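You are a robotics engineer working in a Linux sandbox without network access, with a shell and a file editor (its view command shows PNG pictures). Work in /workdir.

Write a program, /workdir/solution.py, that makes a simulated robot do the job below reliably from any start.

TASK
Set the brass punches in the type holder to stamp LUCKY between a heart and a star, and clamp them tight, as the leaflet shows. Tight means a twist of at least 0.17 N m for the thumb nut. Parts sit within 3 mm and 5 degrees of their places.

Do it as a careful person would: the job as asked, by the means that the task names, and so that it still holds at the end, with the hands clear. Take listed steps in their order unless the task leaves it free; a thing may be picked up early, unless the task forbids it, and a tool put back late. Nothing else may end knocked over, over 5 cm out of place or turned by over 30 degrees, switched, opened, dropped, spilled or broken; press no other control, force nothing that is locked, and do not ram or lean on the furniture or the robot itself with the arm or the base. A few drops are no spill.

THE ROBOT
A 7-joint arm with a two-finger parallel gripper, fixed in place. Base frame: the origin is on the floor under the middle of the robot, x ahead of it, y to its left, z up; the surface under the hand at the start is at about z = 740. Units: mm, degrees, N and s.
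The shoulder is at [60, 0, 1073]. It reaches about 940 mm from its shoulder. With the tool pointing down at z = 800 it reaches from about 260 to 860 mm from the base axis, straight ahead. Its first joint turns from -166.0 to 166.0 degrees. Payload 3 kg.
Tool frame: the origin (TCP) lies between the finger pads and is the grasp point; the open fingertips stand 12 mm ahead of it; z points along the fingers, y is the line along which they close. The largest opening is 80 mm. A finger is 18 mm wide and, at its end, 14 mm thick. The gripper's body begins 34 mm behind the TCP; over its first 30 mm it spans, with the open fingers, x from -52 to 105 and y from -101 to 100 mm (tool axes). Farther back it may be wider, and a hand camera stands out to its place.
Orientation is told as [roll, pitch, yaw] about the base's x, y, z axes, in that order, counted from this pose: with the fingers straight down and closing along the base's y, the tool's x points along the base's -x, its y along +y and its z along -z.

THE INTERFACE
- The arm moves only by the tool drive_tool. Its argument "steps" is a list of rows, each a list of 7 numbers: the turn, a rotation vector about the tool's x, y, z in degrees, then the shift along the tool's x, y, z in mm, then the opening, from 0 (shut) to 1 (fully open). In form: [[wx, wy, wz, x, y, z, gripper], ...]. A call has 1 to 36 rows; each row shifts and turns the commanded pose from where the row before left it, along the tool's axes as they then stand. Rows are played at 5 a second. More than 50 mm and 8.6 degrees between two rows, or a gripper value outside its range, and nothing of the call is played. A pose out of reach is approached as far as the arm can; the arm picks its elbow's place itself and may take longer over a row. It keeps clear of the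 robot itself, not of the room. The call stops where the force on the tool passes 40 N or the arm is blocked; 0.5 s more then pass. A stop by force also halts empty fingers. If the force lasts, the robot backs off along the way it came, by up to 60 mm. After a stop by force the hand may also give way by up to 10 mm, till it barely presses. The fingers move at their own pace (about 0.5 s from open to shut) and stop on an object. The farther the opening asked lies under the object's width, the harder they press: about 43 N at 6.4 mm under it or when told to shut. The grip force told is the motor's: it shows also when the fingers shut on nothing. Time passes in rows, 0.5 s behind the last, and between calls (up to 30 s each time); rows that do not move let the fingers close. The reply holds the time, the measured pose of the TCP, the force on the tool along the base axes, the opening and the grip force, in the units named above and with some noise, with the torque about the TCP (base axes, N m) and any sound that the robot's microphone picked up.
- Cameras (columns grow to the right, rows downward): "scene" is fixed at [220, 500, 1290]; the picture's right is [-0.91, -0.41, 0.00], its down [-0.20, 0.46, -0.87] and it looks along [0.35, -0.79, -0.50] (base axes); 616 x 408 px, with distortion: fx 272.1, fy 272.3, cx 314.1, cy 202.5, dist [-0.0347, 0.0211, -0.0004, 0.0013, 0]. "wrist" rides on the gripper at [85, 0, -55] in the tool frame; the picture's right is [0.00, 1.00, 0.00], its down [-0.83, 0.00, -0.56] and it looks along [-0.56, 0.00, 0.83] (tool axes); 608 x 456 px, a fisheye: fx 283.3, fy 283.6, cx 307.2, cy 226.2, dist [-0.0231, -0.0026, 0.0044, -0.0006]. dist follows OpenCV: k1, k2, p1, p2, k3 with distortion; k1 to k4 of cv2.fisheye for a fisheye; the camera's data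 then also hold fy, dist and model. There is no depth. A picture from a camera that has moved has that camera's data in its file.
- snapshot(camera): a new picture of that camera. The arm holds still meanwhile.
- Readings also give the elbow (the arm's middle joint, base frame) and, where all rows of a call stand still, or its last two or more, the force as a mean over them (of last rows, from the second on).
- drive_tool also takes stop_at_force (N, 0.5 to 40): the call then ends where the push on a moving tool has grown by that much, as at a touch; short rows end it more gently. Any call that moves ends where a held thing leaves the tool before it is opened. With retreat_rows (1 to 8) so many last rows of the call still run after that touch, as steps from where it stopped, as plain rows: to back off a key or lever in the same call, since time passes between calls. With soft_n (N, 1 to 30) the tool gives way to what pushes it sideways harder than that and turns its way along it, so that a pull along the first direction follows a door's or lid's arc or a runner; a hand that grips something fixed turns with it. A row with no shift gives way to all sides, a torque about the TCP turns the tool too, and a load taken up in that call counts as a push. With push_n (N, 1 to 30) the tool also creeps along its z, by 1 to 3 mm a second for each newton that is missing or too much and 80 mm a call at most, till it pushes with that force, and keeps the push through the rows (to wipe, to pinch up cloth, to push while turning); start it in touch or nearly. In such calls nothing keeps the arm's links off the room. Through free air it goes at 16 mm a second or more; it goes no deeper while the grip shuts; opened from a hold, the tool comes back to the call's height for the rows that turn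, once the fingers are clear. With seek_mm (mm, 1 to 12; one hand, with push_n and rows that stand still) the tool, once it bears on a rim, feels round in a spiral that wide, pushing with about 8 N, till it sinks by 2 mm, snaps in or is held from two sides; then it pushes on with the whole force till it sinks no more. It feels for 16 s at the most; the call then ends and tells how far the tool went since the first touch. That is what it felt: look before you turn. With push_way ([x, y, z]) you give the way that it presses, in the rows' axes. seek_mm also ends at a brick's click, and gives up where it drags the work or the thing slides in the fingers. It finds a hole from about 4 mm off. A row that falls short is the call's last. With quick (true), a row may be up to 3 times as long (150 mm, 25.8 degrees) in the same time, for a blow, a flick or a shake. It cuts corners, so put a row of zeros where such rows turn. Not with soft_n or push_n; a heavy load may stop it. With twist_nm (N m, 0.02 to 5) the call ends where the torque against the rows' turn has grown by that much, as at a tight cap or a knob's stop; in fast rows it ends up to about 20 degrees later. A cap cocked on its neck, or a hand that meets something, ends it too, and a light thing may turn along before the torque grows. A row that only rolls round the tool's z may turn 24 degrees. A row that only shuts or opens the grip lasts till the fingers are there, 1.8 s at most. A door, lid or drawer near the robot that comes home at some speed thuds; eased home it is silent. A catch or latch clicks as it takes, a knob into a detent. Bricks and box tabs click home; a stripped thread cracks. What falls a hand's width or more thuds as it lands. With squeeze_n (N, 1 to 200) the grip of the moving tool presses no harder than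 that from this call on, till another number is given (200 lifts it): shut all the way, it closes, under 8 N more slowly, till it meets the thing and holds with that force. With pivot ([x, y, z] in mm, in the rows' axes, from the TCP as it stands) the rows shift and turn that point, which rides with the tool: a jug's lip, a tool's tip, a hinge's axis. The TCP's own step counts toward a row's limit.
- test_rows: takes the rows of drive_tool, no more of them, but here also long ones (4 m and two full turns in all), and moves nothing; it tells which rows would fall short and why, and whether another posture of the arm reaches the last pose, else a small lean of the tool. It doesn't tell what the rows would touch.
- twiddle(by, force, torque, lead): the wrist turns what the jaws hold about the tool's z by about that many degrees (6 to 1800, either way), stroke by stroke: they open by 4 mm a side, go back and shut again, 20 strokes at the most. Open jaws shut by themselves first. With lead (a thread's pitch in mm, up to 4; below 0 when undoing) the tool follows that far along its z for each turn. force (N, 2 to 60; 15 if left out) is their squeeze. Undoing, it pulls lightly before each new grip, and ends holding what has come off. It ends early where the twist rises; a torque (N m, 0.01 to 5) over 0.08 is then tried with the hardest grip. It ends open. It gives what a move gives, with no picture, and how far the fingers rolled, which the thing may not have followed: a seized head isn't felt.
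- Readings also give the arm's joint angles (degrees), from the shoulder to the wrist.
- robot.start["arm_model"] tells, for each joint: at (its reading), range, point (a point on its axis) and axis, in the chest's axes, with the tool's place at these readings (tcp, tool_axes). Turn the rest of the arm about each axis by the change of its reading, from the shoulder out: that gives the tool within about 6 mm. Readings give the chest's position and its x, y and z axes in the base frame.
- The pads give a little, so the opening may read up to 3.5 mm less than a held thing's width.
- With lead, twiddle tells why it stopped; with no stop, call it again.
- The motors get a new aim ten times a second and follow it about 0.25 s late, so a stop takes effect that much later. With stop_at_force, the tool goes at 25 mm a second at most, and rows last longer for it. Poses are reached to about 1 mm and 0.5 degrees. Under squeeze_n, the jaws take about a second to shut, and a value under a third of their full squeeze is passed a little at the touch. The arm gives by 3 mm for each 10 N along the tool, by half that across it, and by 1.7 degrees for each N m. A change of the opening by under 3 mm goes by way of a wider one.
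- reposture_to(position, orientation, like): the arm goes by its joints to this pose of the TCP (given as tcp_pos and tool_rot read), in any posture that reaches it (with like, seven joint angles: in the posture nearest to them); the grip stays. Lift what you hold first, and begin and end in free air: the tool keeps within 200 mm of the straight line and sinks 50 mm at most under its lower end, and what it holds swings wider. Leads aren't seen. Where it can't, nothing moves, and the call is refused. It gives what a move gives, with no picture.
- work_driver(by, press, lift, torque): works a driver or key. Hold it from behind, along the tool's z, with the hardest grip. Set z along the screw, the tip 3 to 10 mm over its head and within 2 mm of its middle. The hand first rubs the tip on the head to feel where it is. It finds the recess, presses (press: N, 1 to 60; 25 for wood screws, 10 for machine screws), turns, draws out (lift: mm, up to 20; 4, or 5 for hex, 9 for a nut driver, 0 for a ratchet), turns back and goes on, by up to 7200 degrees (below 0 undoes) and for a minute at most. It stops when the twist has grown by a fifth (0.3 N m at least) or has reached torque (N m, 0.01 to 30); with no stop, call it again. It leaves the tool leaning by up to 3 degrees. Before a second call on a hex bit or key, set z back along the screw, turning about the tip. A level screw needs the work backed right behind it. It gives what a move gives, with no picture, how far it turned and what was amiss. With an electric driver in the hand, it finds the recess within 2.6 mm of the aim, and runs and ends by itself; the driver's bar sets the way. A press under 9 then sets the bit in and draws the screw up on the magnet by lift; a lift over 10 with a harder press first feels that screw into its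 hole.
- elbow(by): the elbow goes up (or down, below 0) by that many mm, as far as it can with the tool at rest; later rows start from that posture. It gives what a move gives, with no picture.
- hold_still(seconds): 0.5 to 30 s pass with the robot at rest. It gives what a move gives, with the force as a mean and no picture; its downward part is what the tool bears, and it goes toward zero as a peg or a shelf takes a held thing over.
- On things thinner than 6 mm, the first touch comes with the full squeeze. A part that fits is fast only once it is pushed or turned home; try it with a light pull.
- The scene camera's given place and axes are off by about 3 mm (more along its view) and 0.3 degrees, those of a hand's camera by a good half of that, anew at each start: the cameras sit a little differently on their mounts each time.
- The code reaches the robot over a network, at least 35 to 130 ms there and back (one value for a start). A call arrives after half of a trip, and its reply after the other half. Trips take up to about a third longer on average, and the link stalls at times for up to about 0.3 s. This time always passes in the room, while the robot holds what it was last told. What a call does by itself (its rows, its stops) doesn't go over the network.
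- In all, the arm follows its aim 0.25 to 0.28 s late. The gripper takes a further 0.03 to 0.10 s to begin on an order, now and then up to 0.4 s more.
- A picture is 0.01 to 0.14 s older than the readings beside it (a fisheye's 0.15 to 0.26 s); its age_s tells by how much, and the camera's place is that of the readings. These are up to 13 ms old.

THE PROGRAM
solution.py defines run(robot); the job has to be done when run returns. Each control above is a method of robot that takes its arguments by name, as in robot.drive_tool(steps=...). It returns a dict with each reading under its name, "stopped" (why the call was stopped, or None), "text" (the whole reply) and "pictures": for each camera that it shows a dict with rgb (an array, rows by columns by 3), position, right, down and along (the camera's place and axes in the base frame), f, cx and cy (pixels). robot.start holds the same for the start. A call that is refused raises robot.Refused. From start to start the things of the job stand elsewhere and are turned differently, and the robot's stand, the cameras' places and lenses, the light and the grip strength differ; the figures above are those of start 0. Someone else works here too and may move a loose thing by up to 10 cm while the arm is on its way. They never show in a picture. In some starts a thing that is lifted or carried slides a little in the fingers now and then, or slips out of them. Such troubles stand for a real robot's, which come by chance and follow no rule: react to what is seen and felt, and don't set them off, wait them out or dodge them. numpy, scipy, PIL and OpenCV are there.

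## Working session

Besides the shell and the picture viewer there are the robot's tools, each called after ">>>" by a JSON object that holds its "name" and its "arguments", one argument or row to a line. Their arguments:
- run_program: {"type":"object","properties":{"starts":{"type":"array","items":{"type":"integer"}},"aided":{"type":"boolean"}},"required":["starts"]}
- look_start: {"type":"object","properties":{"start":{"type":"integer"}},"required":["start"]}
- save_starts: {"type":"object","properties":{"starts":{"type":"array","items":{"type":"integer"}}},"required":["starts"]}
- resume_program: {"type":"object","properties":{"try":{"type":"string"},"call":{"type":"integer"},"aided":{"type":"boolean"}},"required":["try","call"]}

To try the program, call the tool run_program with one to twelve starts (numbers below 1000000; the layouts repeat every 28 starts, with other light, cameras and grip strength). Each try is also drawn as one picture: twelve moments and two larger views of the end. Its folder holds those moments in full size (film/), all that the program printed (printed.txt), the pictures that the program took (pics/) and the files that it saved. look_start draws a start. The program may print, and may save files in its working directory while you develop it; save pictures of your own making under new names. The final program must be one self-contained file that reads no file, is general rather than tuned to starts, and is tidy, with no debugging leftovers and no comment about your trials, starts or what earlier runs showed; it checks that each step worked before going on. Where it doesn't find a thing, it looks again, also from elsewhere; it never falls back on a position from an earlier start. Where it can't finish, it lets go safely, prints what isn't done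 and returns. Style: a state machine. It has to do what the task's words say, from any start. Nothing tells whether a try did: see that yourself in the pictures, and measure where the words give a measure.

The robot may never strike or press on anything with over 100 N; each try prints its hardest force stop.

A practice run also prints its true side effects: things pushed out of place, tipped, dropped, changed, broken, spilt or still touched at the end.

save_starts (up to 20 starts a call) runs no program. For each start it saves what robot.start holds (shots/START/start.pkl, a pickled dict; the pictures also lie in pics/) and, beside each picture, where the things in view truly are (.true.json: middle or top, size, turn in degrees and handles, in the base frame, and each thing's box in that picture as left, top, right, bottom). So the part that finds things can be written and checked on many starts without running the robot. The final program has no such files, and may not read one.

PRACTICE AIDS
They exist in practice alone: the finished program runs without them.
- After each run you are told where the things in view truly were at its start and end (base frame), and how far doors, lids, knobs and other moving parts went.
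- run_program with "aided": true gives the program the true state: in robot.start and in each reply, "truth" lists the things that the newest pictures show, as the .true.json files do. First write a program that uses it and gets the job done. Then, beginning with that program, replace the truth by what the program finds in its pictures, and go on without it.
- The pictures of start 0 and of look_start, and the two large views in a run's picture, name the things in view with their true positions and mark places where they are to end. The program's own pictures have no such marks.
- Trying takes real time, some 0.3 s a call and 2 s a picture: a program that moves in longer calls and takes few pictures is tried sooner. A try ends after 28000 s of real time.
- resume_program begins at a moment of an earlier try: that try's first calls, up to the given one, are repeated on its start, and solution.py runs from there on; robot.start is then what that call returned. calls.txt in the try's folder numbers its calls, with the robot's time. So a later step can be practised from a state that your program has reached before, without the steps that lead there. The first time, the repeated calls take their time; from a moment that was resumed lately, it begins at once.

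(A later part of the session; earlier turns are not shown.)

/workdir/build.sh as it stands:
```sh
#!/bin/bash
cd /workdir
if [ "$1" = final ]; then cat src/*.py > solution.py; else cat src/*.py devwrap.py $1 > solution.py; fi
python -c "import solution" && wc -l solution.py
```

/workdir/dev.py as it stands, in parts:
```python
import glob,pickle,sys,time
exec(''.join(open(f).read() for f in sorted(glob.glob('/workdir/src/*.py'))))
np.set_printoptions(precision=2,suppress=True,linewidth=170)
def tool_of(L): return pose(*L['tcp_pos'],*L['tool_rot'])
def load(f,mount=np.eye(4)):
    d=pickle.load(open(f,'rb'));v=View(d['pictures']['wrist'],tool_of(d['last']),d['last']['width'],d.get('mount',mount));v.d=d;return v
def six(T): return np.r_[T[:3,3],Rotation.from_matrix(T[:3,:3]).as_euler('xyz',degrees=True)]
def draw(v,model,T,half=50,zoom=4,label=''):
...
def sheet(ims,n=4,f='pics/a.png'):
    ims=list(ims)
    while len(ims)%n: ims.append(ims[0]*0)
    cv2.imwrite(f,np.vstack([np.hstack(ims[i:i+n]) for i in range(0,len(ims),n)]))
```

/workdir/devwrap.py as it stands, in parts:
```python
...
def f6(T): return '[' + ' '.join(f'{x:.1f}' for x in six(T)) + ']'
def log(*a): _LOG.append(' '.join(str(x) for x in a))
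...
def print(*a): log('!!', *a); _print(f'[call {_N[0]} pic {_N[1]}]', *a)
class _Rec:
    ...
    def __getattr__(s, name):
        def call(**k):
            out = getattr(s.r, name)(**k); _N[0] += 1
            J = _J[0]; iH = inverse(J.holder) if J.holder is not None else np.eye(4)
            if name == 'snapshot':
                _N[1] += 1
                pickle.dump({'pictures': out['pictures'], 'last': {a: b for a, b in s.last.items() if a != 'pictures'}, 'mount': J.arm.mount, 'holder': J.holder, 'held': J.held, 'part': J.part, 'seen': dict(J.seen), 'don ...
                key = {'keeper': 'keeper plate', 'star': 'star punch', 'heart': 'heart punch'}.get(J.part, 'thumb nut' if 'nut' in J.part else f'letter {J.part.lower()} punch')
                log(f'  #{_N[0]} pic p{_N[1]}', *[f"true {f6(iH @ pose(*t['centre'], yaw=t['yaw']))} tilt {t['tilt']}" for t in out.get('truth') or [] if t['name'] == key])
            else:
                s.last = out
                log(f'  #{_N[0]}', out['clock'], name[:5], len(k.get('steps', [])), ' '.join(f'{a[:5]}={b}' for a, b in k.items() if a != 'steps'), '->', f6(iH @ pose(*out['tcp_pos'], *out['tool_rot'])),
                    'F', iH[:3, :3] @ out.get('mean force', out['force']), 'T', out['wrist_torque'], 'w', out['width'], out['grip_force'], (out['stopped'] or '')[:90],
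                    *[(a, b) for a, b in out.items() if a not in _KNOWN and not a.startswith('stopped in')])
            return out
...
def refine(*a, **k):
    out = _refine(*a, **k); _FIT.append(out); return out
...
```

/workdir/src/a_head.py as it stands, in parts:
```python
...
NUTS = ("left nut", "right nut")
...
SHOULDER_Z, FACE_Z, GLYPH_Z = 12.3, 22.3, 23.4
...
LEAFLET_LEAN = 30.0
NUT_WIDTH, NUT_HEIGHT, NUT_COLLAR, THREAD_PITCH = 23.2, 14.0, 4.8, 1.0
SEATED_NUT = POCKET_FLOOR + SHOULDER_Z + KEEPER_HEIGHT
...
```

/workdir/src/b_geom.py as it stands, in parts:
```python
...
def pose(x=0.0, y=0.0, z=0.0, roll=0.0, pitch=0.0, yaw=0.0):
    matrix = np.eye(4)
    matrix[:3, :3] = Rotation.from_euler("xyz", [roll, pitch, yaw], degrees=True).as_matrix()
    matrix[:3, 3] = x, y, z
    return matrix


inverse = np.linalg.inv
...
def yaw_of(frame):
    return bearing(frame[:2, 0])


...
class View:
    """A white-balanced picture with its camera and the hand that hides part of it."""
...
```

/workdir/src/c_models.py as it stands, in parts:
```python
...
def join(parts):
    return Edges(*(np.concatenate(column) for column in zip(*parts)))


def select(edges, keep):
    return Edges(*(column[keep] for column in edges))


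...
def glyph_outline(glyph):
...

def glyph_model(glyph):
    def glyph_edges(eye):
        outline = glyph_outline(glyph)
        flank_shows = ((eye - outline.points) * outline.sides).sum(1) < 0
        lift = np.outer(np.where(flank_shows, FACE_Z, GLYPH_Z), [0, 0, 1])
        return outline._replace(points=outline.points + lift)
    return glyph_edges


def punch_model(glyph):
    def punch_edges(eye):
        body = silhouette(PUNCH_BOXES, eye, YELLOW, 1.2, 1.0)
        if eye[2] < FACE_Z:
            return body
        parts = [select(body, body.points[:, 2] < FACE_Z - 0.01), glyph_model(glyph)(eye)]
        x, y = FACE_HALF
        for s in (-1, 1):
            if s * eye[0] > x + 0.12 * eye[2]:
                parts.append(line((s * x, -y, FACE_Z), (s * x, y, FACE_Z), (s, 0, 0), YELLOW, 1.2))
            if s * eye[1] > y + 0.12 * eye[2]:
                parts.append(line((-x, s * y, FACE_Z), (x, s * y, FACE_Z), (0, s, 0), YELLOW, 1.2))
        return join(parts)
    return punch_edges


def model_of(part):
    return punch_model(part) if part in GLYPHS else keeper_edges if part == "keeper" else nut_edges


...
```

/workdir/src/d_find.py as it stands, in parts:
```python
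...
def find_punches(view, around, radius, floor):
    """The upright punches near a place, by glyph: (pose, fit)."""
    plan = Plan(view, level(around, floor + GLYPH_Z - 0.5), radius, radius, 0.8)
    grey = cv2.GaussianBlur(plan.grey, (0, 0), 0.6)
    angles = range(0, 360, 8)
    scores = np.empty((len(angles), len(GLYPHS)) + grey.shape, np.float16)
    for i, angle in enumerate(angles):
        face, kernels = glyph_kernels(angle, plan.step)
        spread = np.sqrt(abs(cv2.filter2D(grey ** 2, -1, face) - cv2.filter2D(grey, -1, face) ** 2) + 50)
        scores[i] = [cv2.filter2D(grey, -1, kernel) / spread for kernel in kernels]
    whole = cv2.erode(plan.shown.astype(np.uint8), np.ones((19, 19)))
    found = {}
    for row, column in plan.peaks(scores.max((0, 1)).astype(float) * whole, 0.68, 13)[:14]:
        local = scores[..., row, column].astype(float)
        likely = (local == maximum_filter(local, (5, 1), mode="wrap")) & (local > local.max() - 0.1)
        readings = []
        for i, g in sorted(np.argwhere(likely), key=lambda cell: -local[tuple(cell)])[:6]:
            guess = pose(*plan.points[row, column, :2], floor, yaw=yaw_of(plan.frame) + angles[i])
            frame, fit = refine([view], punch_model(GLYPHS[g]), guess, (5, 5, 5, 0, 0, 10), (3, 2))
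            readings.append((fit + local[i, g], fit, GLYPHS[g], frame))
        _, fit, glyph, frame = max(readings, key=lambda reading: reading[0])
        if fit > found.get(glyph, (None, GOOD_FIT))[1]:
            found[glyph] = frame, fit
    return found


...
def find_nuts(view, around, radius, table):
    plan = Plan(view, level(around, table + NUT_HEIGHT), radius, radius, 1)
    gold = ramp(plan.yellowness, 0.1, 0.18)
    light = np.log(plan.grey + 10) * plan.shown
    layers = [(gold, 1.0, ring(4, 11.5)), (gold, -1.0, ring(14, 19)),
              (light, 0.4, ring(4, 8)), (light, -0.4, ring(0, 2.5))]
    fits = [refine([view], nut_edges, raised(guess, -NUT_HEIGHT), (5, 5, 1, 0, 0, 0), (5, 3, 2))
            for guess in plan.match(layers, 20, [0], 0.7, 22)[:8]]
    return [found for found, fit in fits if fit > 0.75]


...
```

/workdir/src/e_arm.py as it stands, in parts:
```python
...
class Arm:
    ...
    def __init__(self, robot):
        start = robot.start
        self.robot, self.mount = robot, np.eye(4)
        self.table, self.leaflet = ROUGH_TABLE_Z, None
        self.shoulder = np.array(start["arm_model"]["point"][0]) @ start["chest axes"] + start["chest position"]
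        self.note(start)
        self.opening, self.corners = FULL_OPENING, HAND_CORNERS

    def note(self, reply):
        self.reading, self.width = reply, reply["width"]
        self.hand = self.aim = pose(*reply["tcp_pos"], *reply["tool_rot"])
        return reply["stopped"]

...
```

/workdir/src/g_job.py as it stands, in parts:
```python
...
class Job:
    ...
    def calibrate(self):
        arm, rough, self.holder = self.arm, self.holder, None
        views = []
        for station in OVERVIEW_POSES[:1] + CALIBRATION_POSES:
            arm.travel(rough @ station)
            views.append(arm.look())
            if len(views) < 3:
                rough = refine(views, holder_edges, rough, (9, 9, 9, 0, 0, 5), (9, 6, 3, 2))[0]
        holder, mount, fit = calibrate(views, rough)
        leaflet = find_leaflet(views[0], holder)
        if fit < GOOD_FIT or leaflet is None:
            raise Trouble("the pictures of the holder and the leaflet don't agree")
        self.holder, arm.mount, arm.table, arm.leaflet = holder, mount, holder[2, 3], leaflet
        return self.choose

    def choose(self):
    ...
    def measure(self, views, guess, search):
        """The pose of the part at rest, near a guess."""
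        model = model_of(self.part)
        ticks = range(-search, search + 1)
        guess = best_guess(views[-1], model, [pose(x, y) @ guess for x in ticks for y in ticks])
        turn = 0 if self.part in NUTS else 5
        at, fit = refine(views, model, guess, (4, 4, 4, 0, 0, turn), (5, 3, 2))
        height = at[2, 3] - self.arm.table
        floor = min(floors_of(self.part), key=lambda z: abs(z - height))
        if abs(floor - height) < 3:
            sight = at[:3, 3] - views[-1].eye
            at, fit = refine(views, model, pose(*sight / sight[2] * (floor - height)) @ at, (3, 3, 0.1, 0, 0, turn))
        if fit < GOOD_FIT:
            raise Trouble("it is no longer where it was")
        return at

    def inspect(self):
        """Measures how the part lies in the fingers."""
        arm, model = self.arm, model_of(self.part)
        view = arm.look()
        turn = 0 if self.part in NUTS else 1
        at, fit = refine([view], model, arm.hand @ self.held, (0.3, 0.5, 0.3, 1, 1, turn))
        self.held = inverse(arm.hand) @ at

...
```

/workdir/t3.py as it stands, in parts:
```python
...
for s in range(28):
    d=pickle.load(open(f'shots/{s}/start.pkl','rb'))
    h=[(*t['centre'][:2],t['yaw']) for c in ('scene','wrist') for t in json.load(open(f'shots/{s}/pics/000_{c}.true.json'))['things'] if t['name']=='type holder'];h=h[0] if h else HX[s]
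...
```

View /workdir/runs/010_start0/film.png

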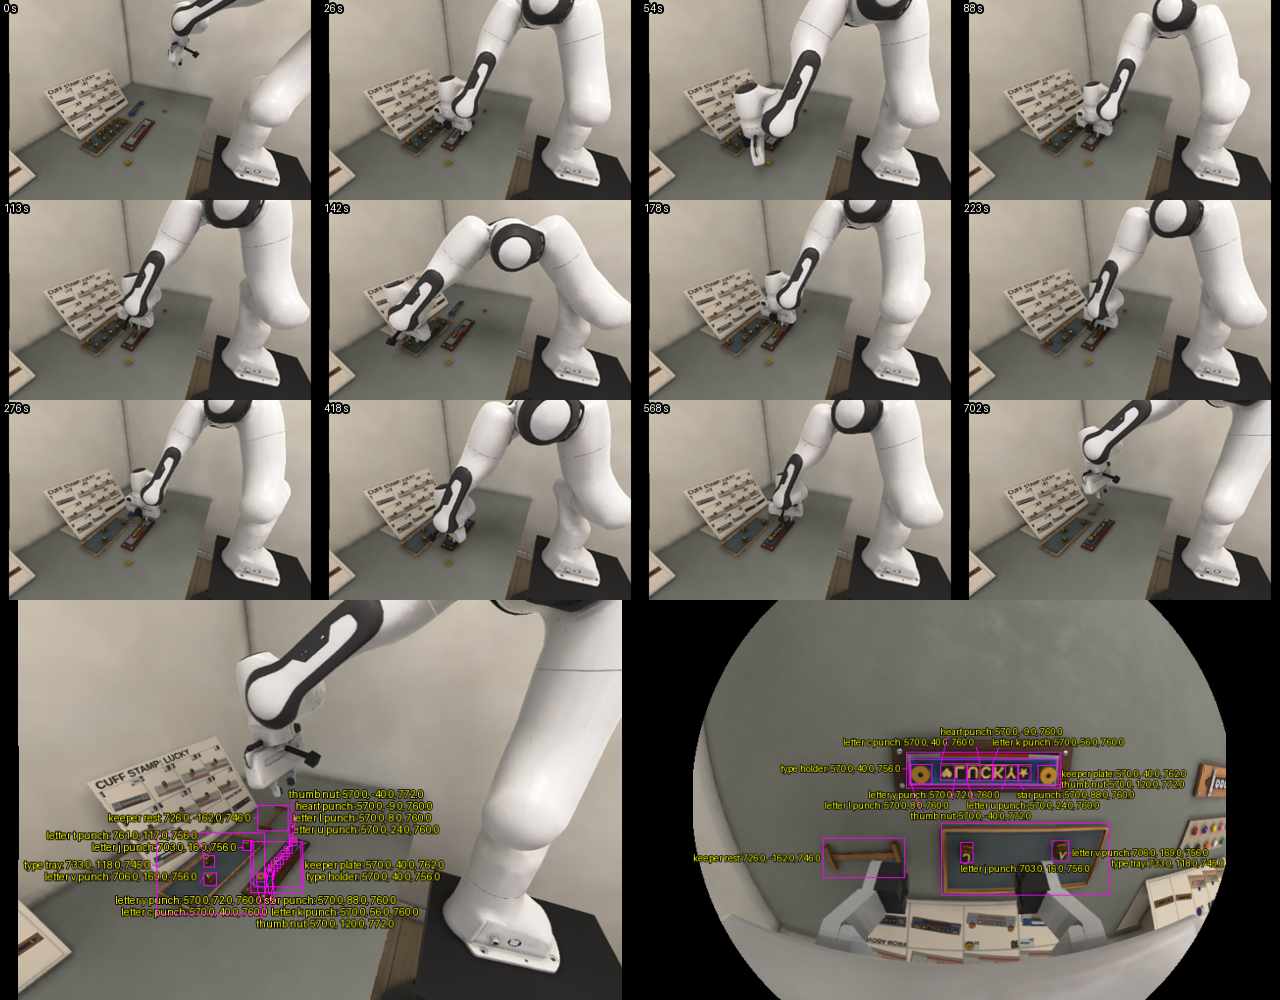

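```bash
cd /workdir && cat > lg.sh <<'EOF'
#!/bin/bash
sed -e 's/stopped in row/SIR/; s/the force on the tool changed by as much.*//; s/soft_=/s/; s/stop_=/t/; s/drive //; s/ 0.0 0.0 / /g' runs/$1/log.txt | cut -c1-220
EOF
chmod +x lg.sh; ./lg.sh 010_start0 | sed -n '/== approach keeper/,/== locate right/p' | grep -v " pic "; ./lg.sh 010_start0 | grep -E "inspect|sits"
cat > t4.py <<'EOF'
exec(open('dev.py').read())
ims=[]
for n in (18,19,24,25):
    v=load(f'runs/010_start0/p{n}.pkl');m=model_of(v.d['part'])
    ims.append(draw(v,m,refine([v],m,v.hand@v.d['held'],(.3,.5,.3,1,1,1))[0],label=str(n)))
for n in (10,11,14,15):
    v=load(f'runs/010_start0/p{n}.pkl');m=model_of('star')
    ims.append(draw(v,m,v.d['holder']@pose(-117.7,180.7,4,yaw=15),half=25,zoom=8,label=str(n)))
sheet(ims)
EOF
python t4.py
```

```text
== approach keeper
   plan_grasp (0.0s): [0.0 0.0 9.5 180.0] cost 0.0 open 45.0
  #177 298.2 10  -> [202.5 156.0 69.9 0.1 0.0 6.2] F [ 0.   0.5 -0.2] T [-0.01, -0.03, 0.0] w 45.1 0.0 
   measure (0.1s): [202.1 156.0 12.4 -173.5] fit 0.99 free [202.1 156.0 12.4 -173.5]
  #179 300.8 9 s10.0 t8.0 -> [202.9 155.6 36.1 0.1 0.1 6.8] F [-0.1 -0.7 -1.2] T [0.02, -0.01, -0.01] w 45.1 0.1 
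   measure (0.2s): [201.8 155.9 12.3 -173.5] fit 0.93 free [201.8 155.9 12.3 -173.5]
== pick keeper
  #181 302.5 4 s10.0 t8.0 -> [201.5 155.8 21.4 -0.4 -0.1 6.3] F [-0.4 -0.1  1. ] T [0.01, -0.01, 0.03] w 45.1 0.0 
  #182 304.1 4 squee=40.0 -> [201.6 155.8 21.4 -0.4 -0.1 6.3] F [-0.1  0.  -0.2] T [0.02, -0.03, 0.0] w 32.1 43.2 
  #183 306.2 7  -> [201.4 155.3 71.6 -0.4 -0.1 6.3] F [-0.5 -0.4 -1. ] T [0.0, -0.01, -0.01] w 32.1 42.5 
   inspect (0.1s): hand in part [0.2 -0.6 9.3 -2.1 -0.1 179.9] fit 0.97 None
== set_keeper keeper
  #185 309.0 10  -> [0.9 1.2 70.1 -2.0 0.0 0.1] F [ 0.1 -0.7  0. ] T [0.01, -0.02, 0.02] w 32.1 43.0 
   inspect (0.1s): hand in part [-0.3 0.6 9.2 -2.2 -0.3 -0.1] fit 0.97 None
  #187 311.2 6 s10.0 t8.0 -> [0.2 0.8 46.6 -2.2 -0.6 0.1] F [ 0.1  0.7 -0.5] T [-0.01, 0.02, 0.03] w 32.1 42.5 
  #188 313.5 11 s2 t5 -> [-1.1 0.8 32.4 -2.2 -0.5 -0.0] F [-0.4 -0.2 -0.5] T [0.0, -0.02, -0.02] w 32.1 43.0 SIR 9: 
  #189 315.2 4 squee=40.0 -> [-1.1 0.8 32.5 -2.2 -0.5 -0.1] F [-0.  -0.1  0.4] T [0.01, -0.02, 0.0] w 44.2 0.0 
  #190 316.8 5  -> [-1.3 1.5 72.0 -2.2 -0.5 -0.0] F [-0.4 -0.3  0.3] T [0.02, 0.0, 0.03] w 44.2 0.0 
== verify keeper
   sits (0.0s): True [-0.4 0.8 20.3 -0.1] fit 0.95
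== locate left nut
  #192 320.6 15  -> [29.6 -20.8 250.1 0.0 9.8 89.9] F [-0.5 -0.1 -0.3] T [0.02, -0.01, 0.0] w 80.0 0.0 
  #194 324.6 11  -> [-76.7 211.8 100.0 -0.1 0.2 89.8] F [-0.5 -0.1 -0.4] T [-0.04, 0.0, -0.04] w 80.0 0.1 
   study (0.2s): J T V | -
  #196 328.8 16  -> [272.5 -31.1 99.9 49.8] F [-0.1  0.1 -0.1] T [0.01, 0.0, 0.01] w 80.0 0.1 
   study (0.1s): J T V left nut | [261.4 -42.5 -5.6 89.9]
== approach left nut
   plan_grasp (0.0s): [0.0 0.0 19.5 -40.0] cost 0.0 open 35.2
  #198 330.3 3  -> [263.8 -43.6 71.4 0.0 -0.1 49.8] F [-0.5 -0.3  0.6] T [-0.01, 0.01, -0.01] w 35.1 0.0 
   measure (0.1s): [261.0 -43.6 -2.2 89.9] fit 0.92 free [261.1 -43.5 -2.5 89.9]
  #200 333.3 11 s10.0 t8.0 -> [260.9 -43.7 32.0 0.0 -0.1 49.8] F [-0.2  0.   0.3] T [-0.02, -0.02, -0.02] w 35.1 0.0 
   measure (0.1s): [260.3 -44.4 -0.7 89.9] fit 0.90 free [260.4 -44.4 -0.7 89.9]
== pick left nut
  #202 335.0 4 s10.0 t8.0 -> [260.3 -44.1 18.4 0.0 -0.1 49.8] F [ 0.   0.  -0.4] T [-0.01, 0.02, 0.0] w 35.1 0.1 
  #203 336.6 4 squee=40.0 -> [260.4 -44.1 18.3 0.2 0.4 49.8] F [-0.1  0.4  0. ] T [0.0, -0.03, 0.03] w 22.4 43.2 
  #204 338.6 7  -> [260.3 -45.2 71.6 0.2 0.4 49.8] F [-1.1 -0.3 -0.1] T [-0.03, 0.03, -0.02] w 22.4 42.5 
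   inspect (0.0s): hand in part [0.2 -0.3 18.7 0.2 0.9 -40.1] fit 0.91 None
== set_nut left nut
  #206 345.6 31  -> [-79.7 -2.3 71.7 0.1 0.5 -86.6] F [-0.8 -0.1 -0.4] T [0.0, 0.0, 0.0] w 22.4 43.2 
   inspect (0.0s): hand in part [-0.4 0.7 18.6 -0.1 0.9 0.0] fit 0.91 None
  #208 347.3 5 s10.0 t8.0 -> [-79.6 0.2 56.1 -0.1 1.0 -86.6] F [-0.  -0.3  0.1] T [-0.03, -0.02, -0.05] w 22.4 43.6 
  #209 348.9 6 s2 t5 -> [-79.3 0.2 49.1 -0.1 0.9 -86.7] F [-0.7 -1.   0.6] T [-0.02, 0.02, 0.04] w 22.4 42.4 SIR 6: 
  #210 350.2 3 push_=5 -> [-79.3 0.2 49.0 -0.1 1.0 -86.7] F [ 0.1 -1.3  4.4] T [-0.03, 0.05, -0.02] w 22.4 42.6 
== tighten left nut
  #211 380.6 twidd 0 by=600 force=20 torqu=0.3 lead=1.0 -> [-78.9 0.9 46.9 0.4 -0.7 33.1] F [ 0.2 -0.1  0.4] T [0.03, -0.01, -0.02] w 36.0 0.1  ('fingers rolled', 600.0) ('strokes', 4)
  #212 386.4 26 s10.0 t8.0 -> [-80.3 -0.4 47.5 -0.3 0.0 -136.6] F [-0.2  0.3 -1.5] T [0.0, -0.01, -0.04] w 36.0 0.1 
  #213 418.5 twidd 0 by=600 force=20 torqu=0.3 lead=1.0 -> [-78.8 0.2 45.8 0.3 0.4 -16.8] F [-0.1 -0.   0.2] T [-0.03, 0.0, -0.03] w 37.0 0.1  ('fingers rolled', 600.0) ('strokes', 4)
  #214 425.7 33 s10.0 t8.0 -> [-78.7 0.1 45.8 0.1 0.0 -136.8] F [-0.1 -0.4  0.4] T [0.0, 0.04, 0.01] w 37.0 0.1 
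  #215 458.1 twidd 0 by=600 force=20 torqu=0.3 lead=1.0 -> [-78.9 0.0 44.0 0.3 0.0 -17.1] F [0.  0.1 0.2] T [0.0, 0.01, -0.01] w 36.9 0.1  ('fingers rolled', 600.0) ('strokes', 4)
  #216 465.3 33 s10.0 t8.0 -> [-79.1 -0.2 47.9 0.1 0.0 -136.8] F [0.  0.5 0.7] T [-0.02, -0.03, 0.0] w 36.9 0.1 
  #217 504.4 twidd 0 by=600 force=20 torqu=0.3 lead=1.0 -> [-79.4 0.7 46.1 0.1 -0.2 112.4] F [ 0.1  0.2 -0.1] T [-0.01, 0.02, 0.0] w 36.1 0.1 the twist at the wrist rose to the torque asked for ('fingers rolled', 466.0) 
  #218 508.0 15 s10.0 t8.0 -> [-80.2 0.0 45.9 0.0 0.1 -136.3] F [ 0.5 -0.1  0.5] T [0.01, -0.01, -0.02] w 36.1 0.0 
  #219 509.4 4  -> [-79.2 -0.4 72.2 -136.6] F [-0.1 -0.1  1.2] T [-0.02, 0.01, -0.01] w 36.1 0.0 
== verify left nut
   sits (0.0s): True [-80.1 0.1 24.2 -0.0] fit 0.94
== locate right nut
   inspect (0.1s): hand in part [1.6 0.2 24.8 -0.2 -0.5 179.9] fit 0.71 None
   inspect (0.1s): hand in part [4.4 0.2 25.5 -0.4 -6.2 179.9] fit 0.77 None
   sits (0.0s): True [-50.2 0.6 8.0 0.1] fit 0.92
   inspect (0.0s): hand in part [3.6 -0.7 24.7 0.2 1.5 -0.1] fit 0.72 None
   inspect (0.0s): hand in part [4.5 0.3 24.3 0.5 1.6 -0.1] fit 0.84 None
   sits (0.0s): True [-32.6 0.9 8.0 1.2] fit 0.90
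   inspect (0.0s): hand in part [3.8 0.5 24.9 -0.6 1.7 0.1] fit 0.75 None
   inspect (0.0s): hand in part [3.7 0.5 24.9 -0.4 1.6 0.0] fit 0.68 None
   sits (0.0s): True [-16.5 0.5 8.0 -0.1] fit 0.93
   inspect (0.0s): hand in part [0.9 0.4 25.1 0.5 -1.2 179.9] fit 0.70 None
   inspect (0.0s): hand in part [2.0 0.3 25.3 0.3 2.1 179.8] fit 0.65 None
   sits (0.0s): True [-1.7 0.5 8.0 -0.3] fit 0.93
   inspect (0.0s): hand in part [2.7 -0.5 24.9 0.5 0.6 0.5] fit 0.78 None
   inspect (0.0s): hand in part [3.0 0.1 25.1 0.6 1.2 0.4] fit 0.89 None
   sits (0.0s): True [15.2 1.1 8.0 0.5] fit 0.95
   inspect (0.1s): hand in part [2.2 -0.4 24.9 0.0 0.7 -179.9] fit 0.94 None
   inspect (0.0s): hand in part [3.4 0.2 24.9 0.1 1.0 -179.8] fit 0.75 None
   sits (0.0s): True [30.2 -0.0 8.0 -0.2] fit 0.85
   inspect (0.1s): hand in part [1.6 0.5 24.8 0.3 1.1 179.8] fit 0.75 None
   inspect (0.1s): hand in part [1.7 0.4 24.9 0.3 1.8 179.8] fit 0.63 None
   sits (0.0s): True [47.4 -0.6 7.9 -0.2] fit 0.87
   inspect (0.1s): hand in part [0.2 -0.6 9.3 -2.1 -0.1 179.9] fit 0.97 None
   inspect (0.1s): hand in part [-0.3 0.6 9.2 -2.2 -0.3 -0.1] fit 0.97 None
   sits (0.0s): True [-0.4 0.8 20.3 -0.1] fit 0.95
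   inspect (0.0s): hand in part [0.2 -0.3 18.7 0.2 0.9 -40.1] fit 0.91 None
   inspect (0.0s): hand in part [-0.4 0.7 18.6 -0.1 0.9 0.0] fit 0.91 None
   sits (0.0s): True [-80.1 0.1 24.2 -0.0] fit 0.94
   inspect (0.0s): hand in part [-0.0 -0.8 20.5 -0.3 0.3 30.5] fit 0.91 None
   inspect (0.1s): hand in part [-0.7 0.3 19.9 -0.4 -0.2 -0.0] fit 0.93 None
   sits (0.0s): True [80.1 -0.5 24.7 -0.0] fit 0.95
```

View /workdir/pics/a.png

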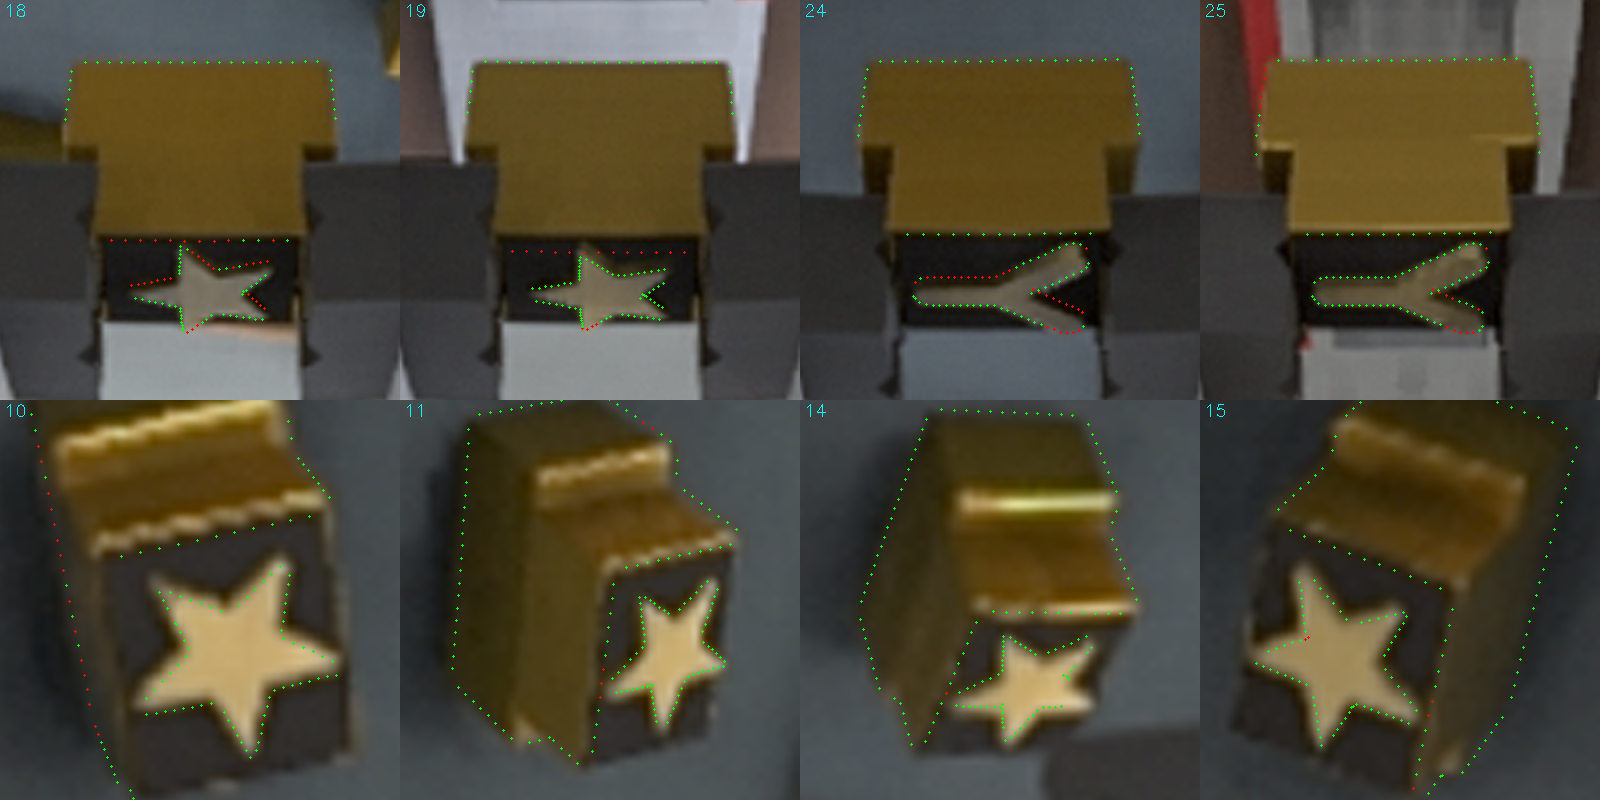

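```bash
cd /workdir && cat > t4.py <<'EOF'
exec(open('dev.py').read())
d=pickle.load(open('shots/0/start.pkl','rb'));v=View(d['pictures']['wrist'],tool_of(d),80);C=inverse(v.hand)@v.given
print(six(C))
o=[]
for n in range(1,79):
    v=load(f'runs/010_start0/p{n}.pkl');o.append(six(inverse(v.hand)@v.given@inverse(C)))
o=np.array(o);print(o[:26]);print(o.std(0))
v=load('runs/010_start0/p10.pkl');S=v.d['holder']@pose(-117.7,180.7,4,yaw=15)
print(find_punches(v,S,30,744.5).keys(),find_punches(v,S@pose(yaw=-15),30,744.5).keys())
EOF
python t4.py; ./lg.sh 010_start0 | sed -n '/== approach keeper/,/== verify keeper/p' | grep " pic "
```

```text
[-85.7    0.5   55.2  145.8   -0.    89.99]
[[-0.01  0.   -0.01  0.    0.01 -0.  ]
 [ 0.56  0.02  0.21  0.02 -0.07  0.01]
 [-0.03 -0.25  0.36  0.02 -0.05 -0.03]
 [ 0.25 -1.13  0.08  0.03 -0.05 -0.04]
 [ 0.28 -1.04  0.22  0.03  0.02  0.03]
 [ 0.29 -0.06 -0.08 -0.05 -0.06 -0.05]
 [ 0.95 -0.04  0.5   0.03 -0.04 -0.01]
 [ 1.22 -0.17  0.18  0.01 -0.02  0.02]
 [ 0.07 -0.1   0.12 -0.05 -0.01 -0.03]
 [ 0.22 -0.33  0.26 -0.01 -0.11 -0.01]
 [ 0.47 -0.47  0.24 -0.07 -0.06 -0.  ]
 [ 0.07 -0.26  0.36 -0.06 -0.04  0.  ]
 [ 0.44 -0.09  0.2  -0.06 -0.    0.  ]
 [ 0.41 -0.08  0.15  0.   -0.04  0.03]
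 [ 0.52 -0.21  0.33 -0.03 -0.02 -0.02]
 [ 1.19 -0.42  0.43  0.03 -0.01 -0.1 ]
 [ 1.26 -0.33  0.17  0.03 -0.04 -0.02]
 [ 1.22 -0.44 -0.23 -0.03  0.02 -0.01]
 [ 1.04 -0.28  0.04  0.02  0.04 -0.03]
 [ 1.18 -0.28  0.07 -0.03 -0.05 -0.03]
 [ 1.2  -0.12  0.24 -0.05  0.01 -0.01]
 [ 1.54 -0.1   0.39 -0.02  0.04 -0.04]
 [ 1.13 -0.08 -0.1   0.    0.   -0.02]
 [ 0.93  0.09 -0.03 -0.01  0.02 -0.02]
 [ 0.26 -0.88  0.21 -0.01 -0.04 -0.  ]
 [ 0.31 -0.73 -0.02 -0.01 -0.09 -0.06]]
[0.46 0.41 0.16 0.03 0.04 0.03]
dict_keys(['star']) dict_keys(['star'])
  #178 pic p59 true [202.4 156.3 13.5 6.0] tilt 0
  #180 pic p60 true [202.4 156.3 13.5 6.0] tilt 0
  #184 pic p61 true [202.4 155.3 64.5 6.0] tilt 0
  #186 pic p62 true [2.3 1.4 62.5 -0.0] tilt 2
```

```bash
cd /workdir && cat > t4.py <<'EOF'
exec(open('dev.py').read().replace("exec(''.join(","SRC=(''.join("))
exec(SRC.replace("        _, fit, glyph, frame = max(r","        print(plan.points[row,column],[(round(a-b,2),round(b,2),c,round(yaw_of(d))) for a,b,c,d in [(float(a),float(b),c,d) for a,b,c,d in readings]])\n        _, fit, glyph, frame = max(r"))
EOF
cat > t4.py <<'EOF'
exec(open('dev.py').read())
exec(open('src/d_find.py').read().replace("        _, fit, glyph, frame = max(r","        print(plan.points[row,column],[(round(a-b,2),round(b,2),c,round(yaw_of(d))) for a,b,c,d in [(float(a),float(b),c,d) for a,b,c,d in readings]])\n        _, fit, glyph, frame = max(r"))
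for s in (1,2,3,4,5):
    d=pickle.load(open(f'shots/{s}/start.pkl','rb'));v=View(d['pictures']['wrist'],tool_of(d),80);print(six(inverse(v.hand)@v.given))
v=load('runs/010_start0/p10.pkl');S=v.hand@pose(-20)
print(find_punches(v,S,110,744.5).keys())
EOF
python t4.py
```

```text
[-85.1   -0.7   55.3  145.78  -0.01  90.04]
[-85.7    0.8   55.6  145.75   0.11  89.98]
[-85.5    0.3   55.3  145.71  -0.02  89.96]
[-85.7   -0.2   55.4  145.68  -0.05  89.95]
[-85.     0.4   55.5  145.79   0.02  89.96]
[704.11 118.44 767.4 ] [(0.98, 0.95, 'heart', -87)]
[703.48  68.03 767.4 ] [(0.98, 0.97, 'U', -1)]
[702.86  16.83 767.4 ] [(0.97, 0.93, 'J', -96)]
[704.73 169.64 767.4 ] [(0.97, 0.94, 'V', 90)]
[760.11 117.83 767.4 ] [(0.96, 0.97, 'T', -1)]
[749.57 157.8  767.4 ] [(0.96, 0.86, 'star', -75), (0.93, 0.52, 'star', -147), (0.91, 0.52, 'star', -3), (0.87, 0.55, 'star', 141), (0.86, 0.51, 'star', 69)]
[762.15 220.24 767.4 ] [(0.94, 0.91, 'L', 89)]
[706.15 220.84 767.4 ] [(0.94, 0.89, 'K', -90)]
[759.49  66.63 767.4 ] [(0.93, 0.95, 'Y', 92)]
[758.86  16.23 767.4 ] [(0.84, 0.95, 'C', 180)]
[862.48 125.39 767.4 ] [(0.71, 0.38, 'L', -95)]
[849.76 103.74 767.4 ] [(0.71, 0.32, 'L', 175)]
[749.38 211.39 767.4 ] [(0.68, 0.3, 'L', 179)]
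dict_keys(['heart', 'U', 'J', 'V', 'T', 'star', 'L', 'K', 'Y', 'C'])
```

```bash
cd /workdir && python - <<'EOF'
def sub(f,a,b,n=1):
    s=open('/workdir/'+f).read();assert a in s,(f,a);open('/workdir/'+f,'w').write(s.replace(a,b) if n==0 else s.replace(a,b,n))
open('/workdir/ed.py','w').write('''def sub(f,a,b,n=1):
    s=open('/workdir/'+f).read();assert a in s,(f,a);open('/workdir/'+f,'w').write(s.replace(a,b) if n==0 else s.replace(a,b,n))
def between(f,a,b,new):
    s=open('/workdir/'+f).read();i=s.index(a);j=s.index(b,i+1) if b else len(s);open('/workdir/'+f,'w').write(s[:i]+new+s[j:])
''')
from ed import *
sub('src/a_head.py','= 23.2, 14.0','= 23.0, 14.0')
between('src/c_models.py','def glyph_model','def punch_model','''def glyph_model(glyph):
    """The glyph's top edges, but for those whose flank shows: that may be lit or dark."""
    def glyph_edges(eye):
        outline = glyph_outline(glyph)
        outline = outline._replace(points=outline.points + [0, 0, GLYPH_Z])
        sights = eye - outline.points
        return select(outline, (sights * outline.sides).sum(1) > -0.35 * sights[:, 2])
    return glyph_edges


''')
between('src/d_find.py','        local = scores','            frame, fit = refine','''        local = scores[..., max(row - 2, 0):row + 3, max(column - 2, 0):column + 3].max((2, 3)).astype(float)
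        likely = (local == maximum_filter(local, (5, 1), mode="wrap")) & (local > local.max() - 0.1)
        readings = []
        for i, g in sorted(np.argwhere(likely), key=lambda cell: -local[tuple(cell)])[:6]:
            guess = pose(*plan.points[row, column, :2], floor, yaw=yaw_of(plan.frame) + angles[i])
''')
sub('src/d_find.py','(5, 5, 5, 0, 0, 10), (3, 2))','(5, 5, 5, 0, 0, 10), (4, 3, 2))')
sub('src/d_find.py','(5, 5, 1, 0, 0, 0), (5, 3, 2))','(5, 5, 0, 0, 0, 0), (5, 3, 2))')
sub('src/d_find.py','if fit > 0.75]','if fit > 0.6]')
sub('src/e_arm.py','self.robot, self.mount = robot, np.eye(4)','''self.robot = robot
        self.mount = np.eye(4)     # the camera's true seat, from its given one
        self.bias = np.zeros(3)    # what brings the readings in line with the camera's places''')
sub('src/e_arm.py','pose(*reply["tcp_pos"], *','pose(*self.bias + reply["tcp_pos"], *')
open('src/c_models.py','a').write('''

def reading_bias(views):
    """The level shift of the hand's readings that gives the camera one place on the hand."""
    terms = np.vstack([np.hstack([view.hand[:3, :3], np.eye(3, 2)]) for view in views])
    offsets = np.concatenate([view.given[:3, 3] - view.hand[:3, 3] for view in views])
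    return np.append(np.linalg.lstsq(terms, offsets, rcond=None)[0][3:], 0.0)

''')
sub('src/g_job.py','''holder, mount, holder[2, 3], leaflet
''','''holder, mount, holder[2, 3], leaflet
        arm.bias = reading_bias(views)
''')
sub('src/g_job.py','(3, 3, 0.1, 0, 0, turn)','(3, 3, 0, 0, 0, turn)')
sub('src/g_job.py','(0.3, 0.5, 0.3, 1, 1, turn))','(1, 1, 0, 0, 0, turn))')
sub('src/g_job.py','turn = 0 if self.part in NUTS else 1\n','turn = 1 if self.part == "keeper" else 0\n')
sub('devwrap.py','''f"true {f6(iH @ pose(*t['centre'], yaw=t['yaw']))} tilt''','''f"true {f6((iH if J.held is None else inverse(J.arm.hand)) @ pose(*t['centre'], yaw=t['yaw']))} tilt''')
sub('devwrap.py',"f6(iH @ pose(*out['tcp_pos'],","f6(iH @ pose(*J.arm.bias + out['tcp_pos'],")
sub('devwrap.py',"'mount': J.arm.mount,","'mount': J.arm.mount, 'hand': J.arm.hand,")
sub('dev.py',"tool_of(d['last']),d","d.get('hand',tool_of(d['last'])),d")
EOF
./build.sh
```

```text
1266 solution.py
```

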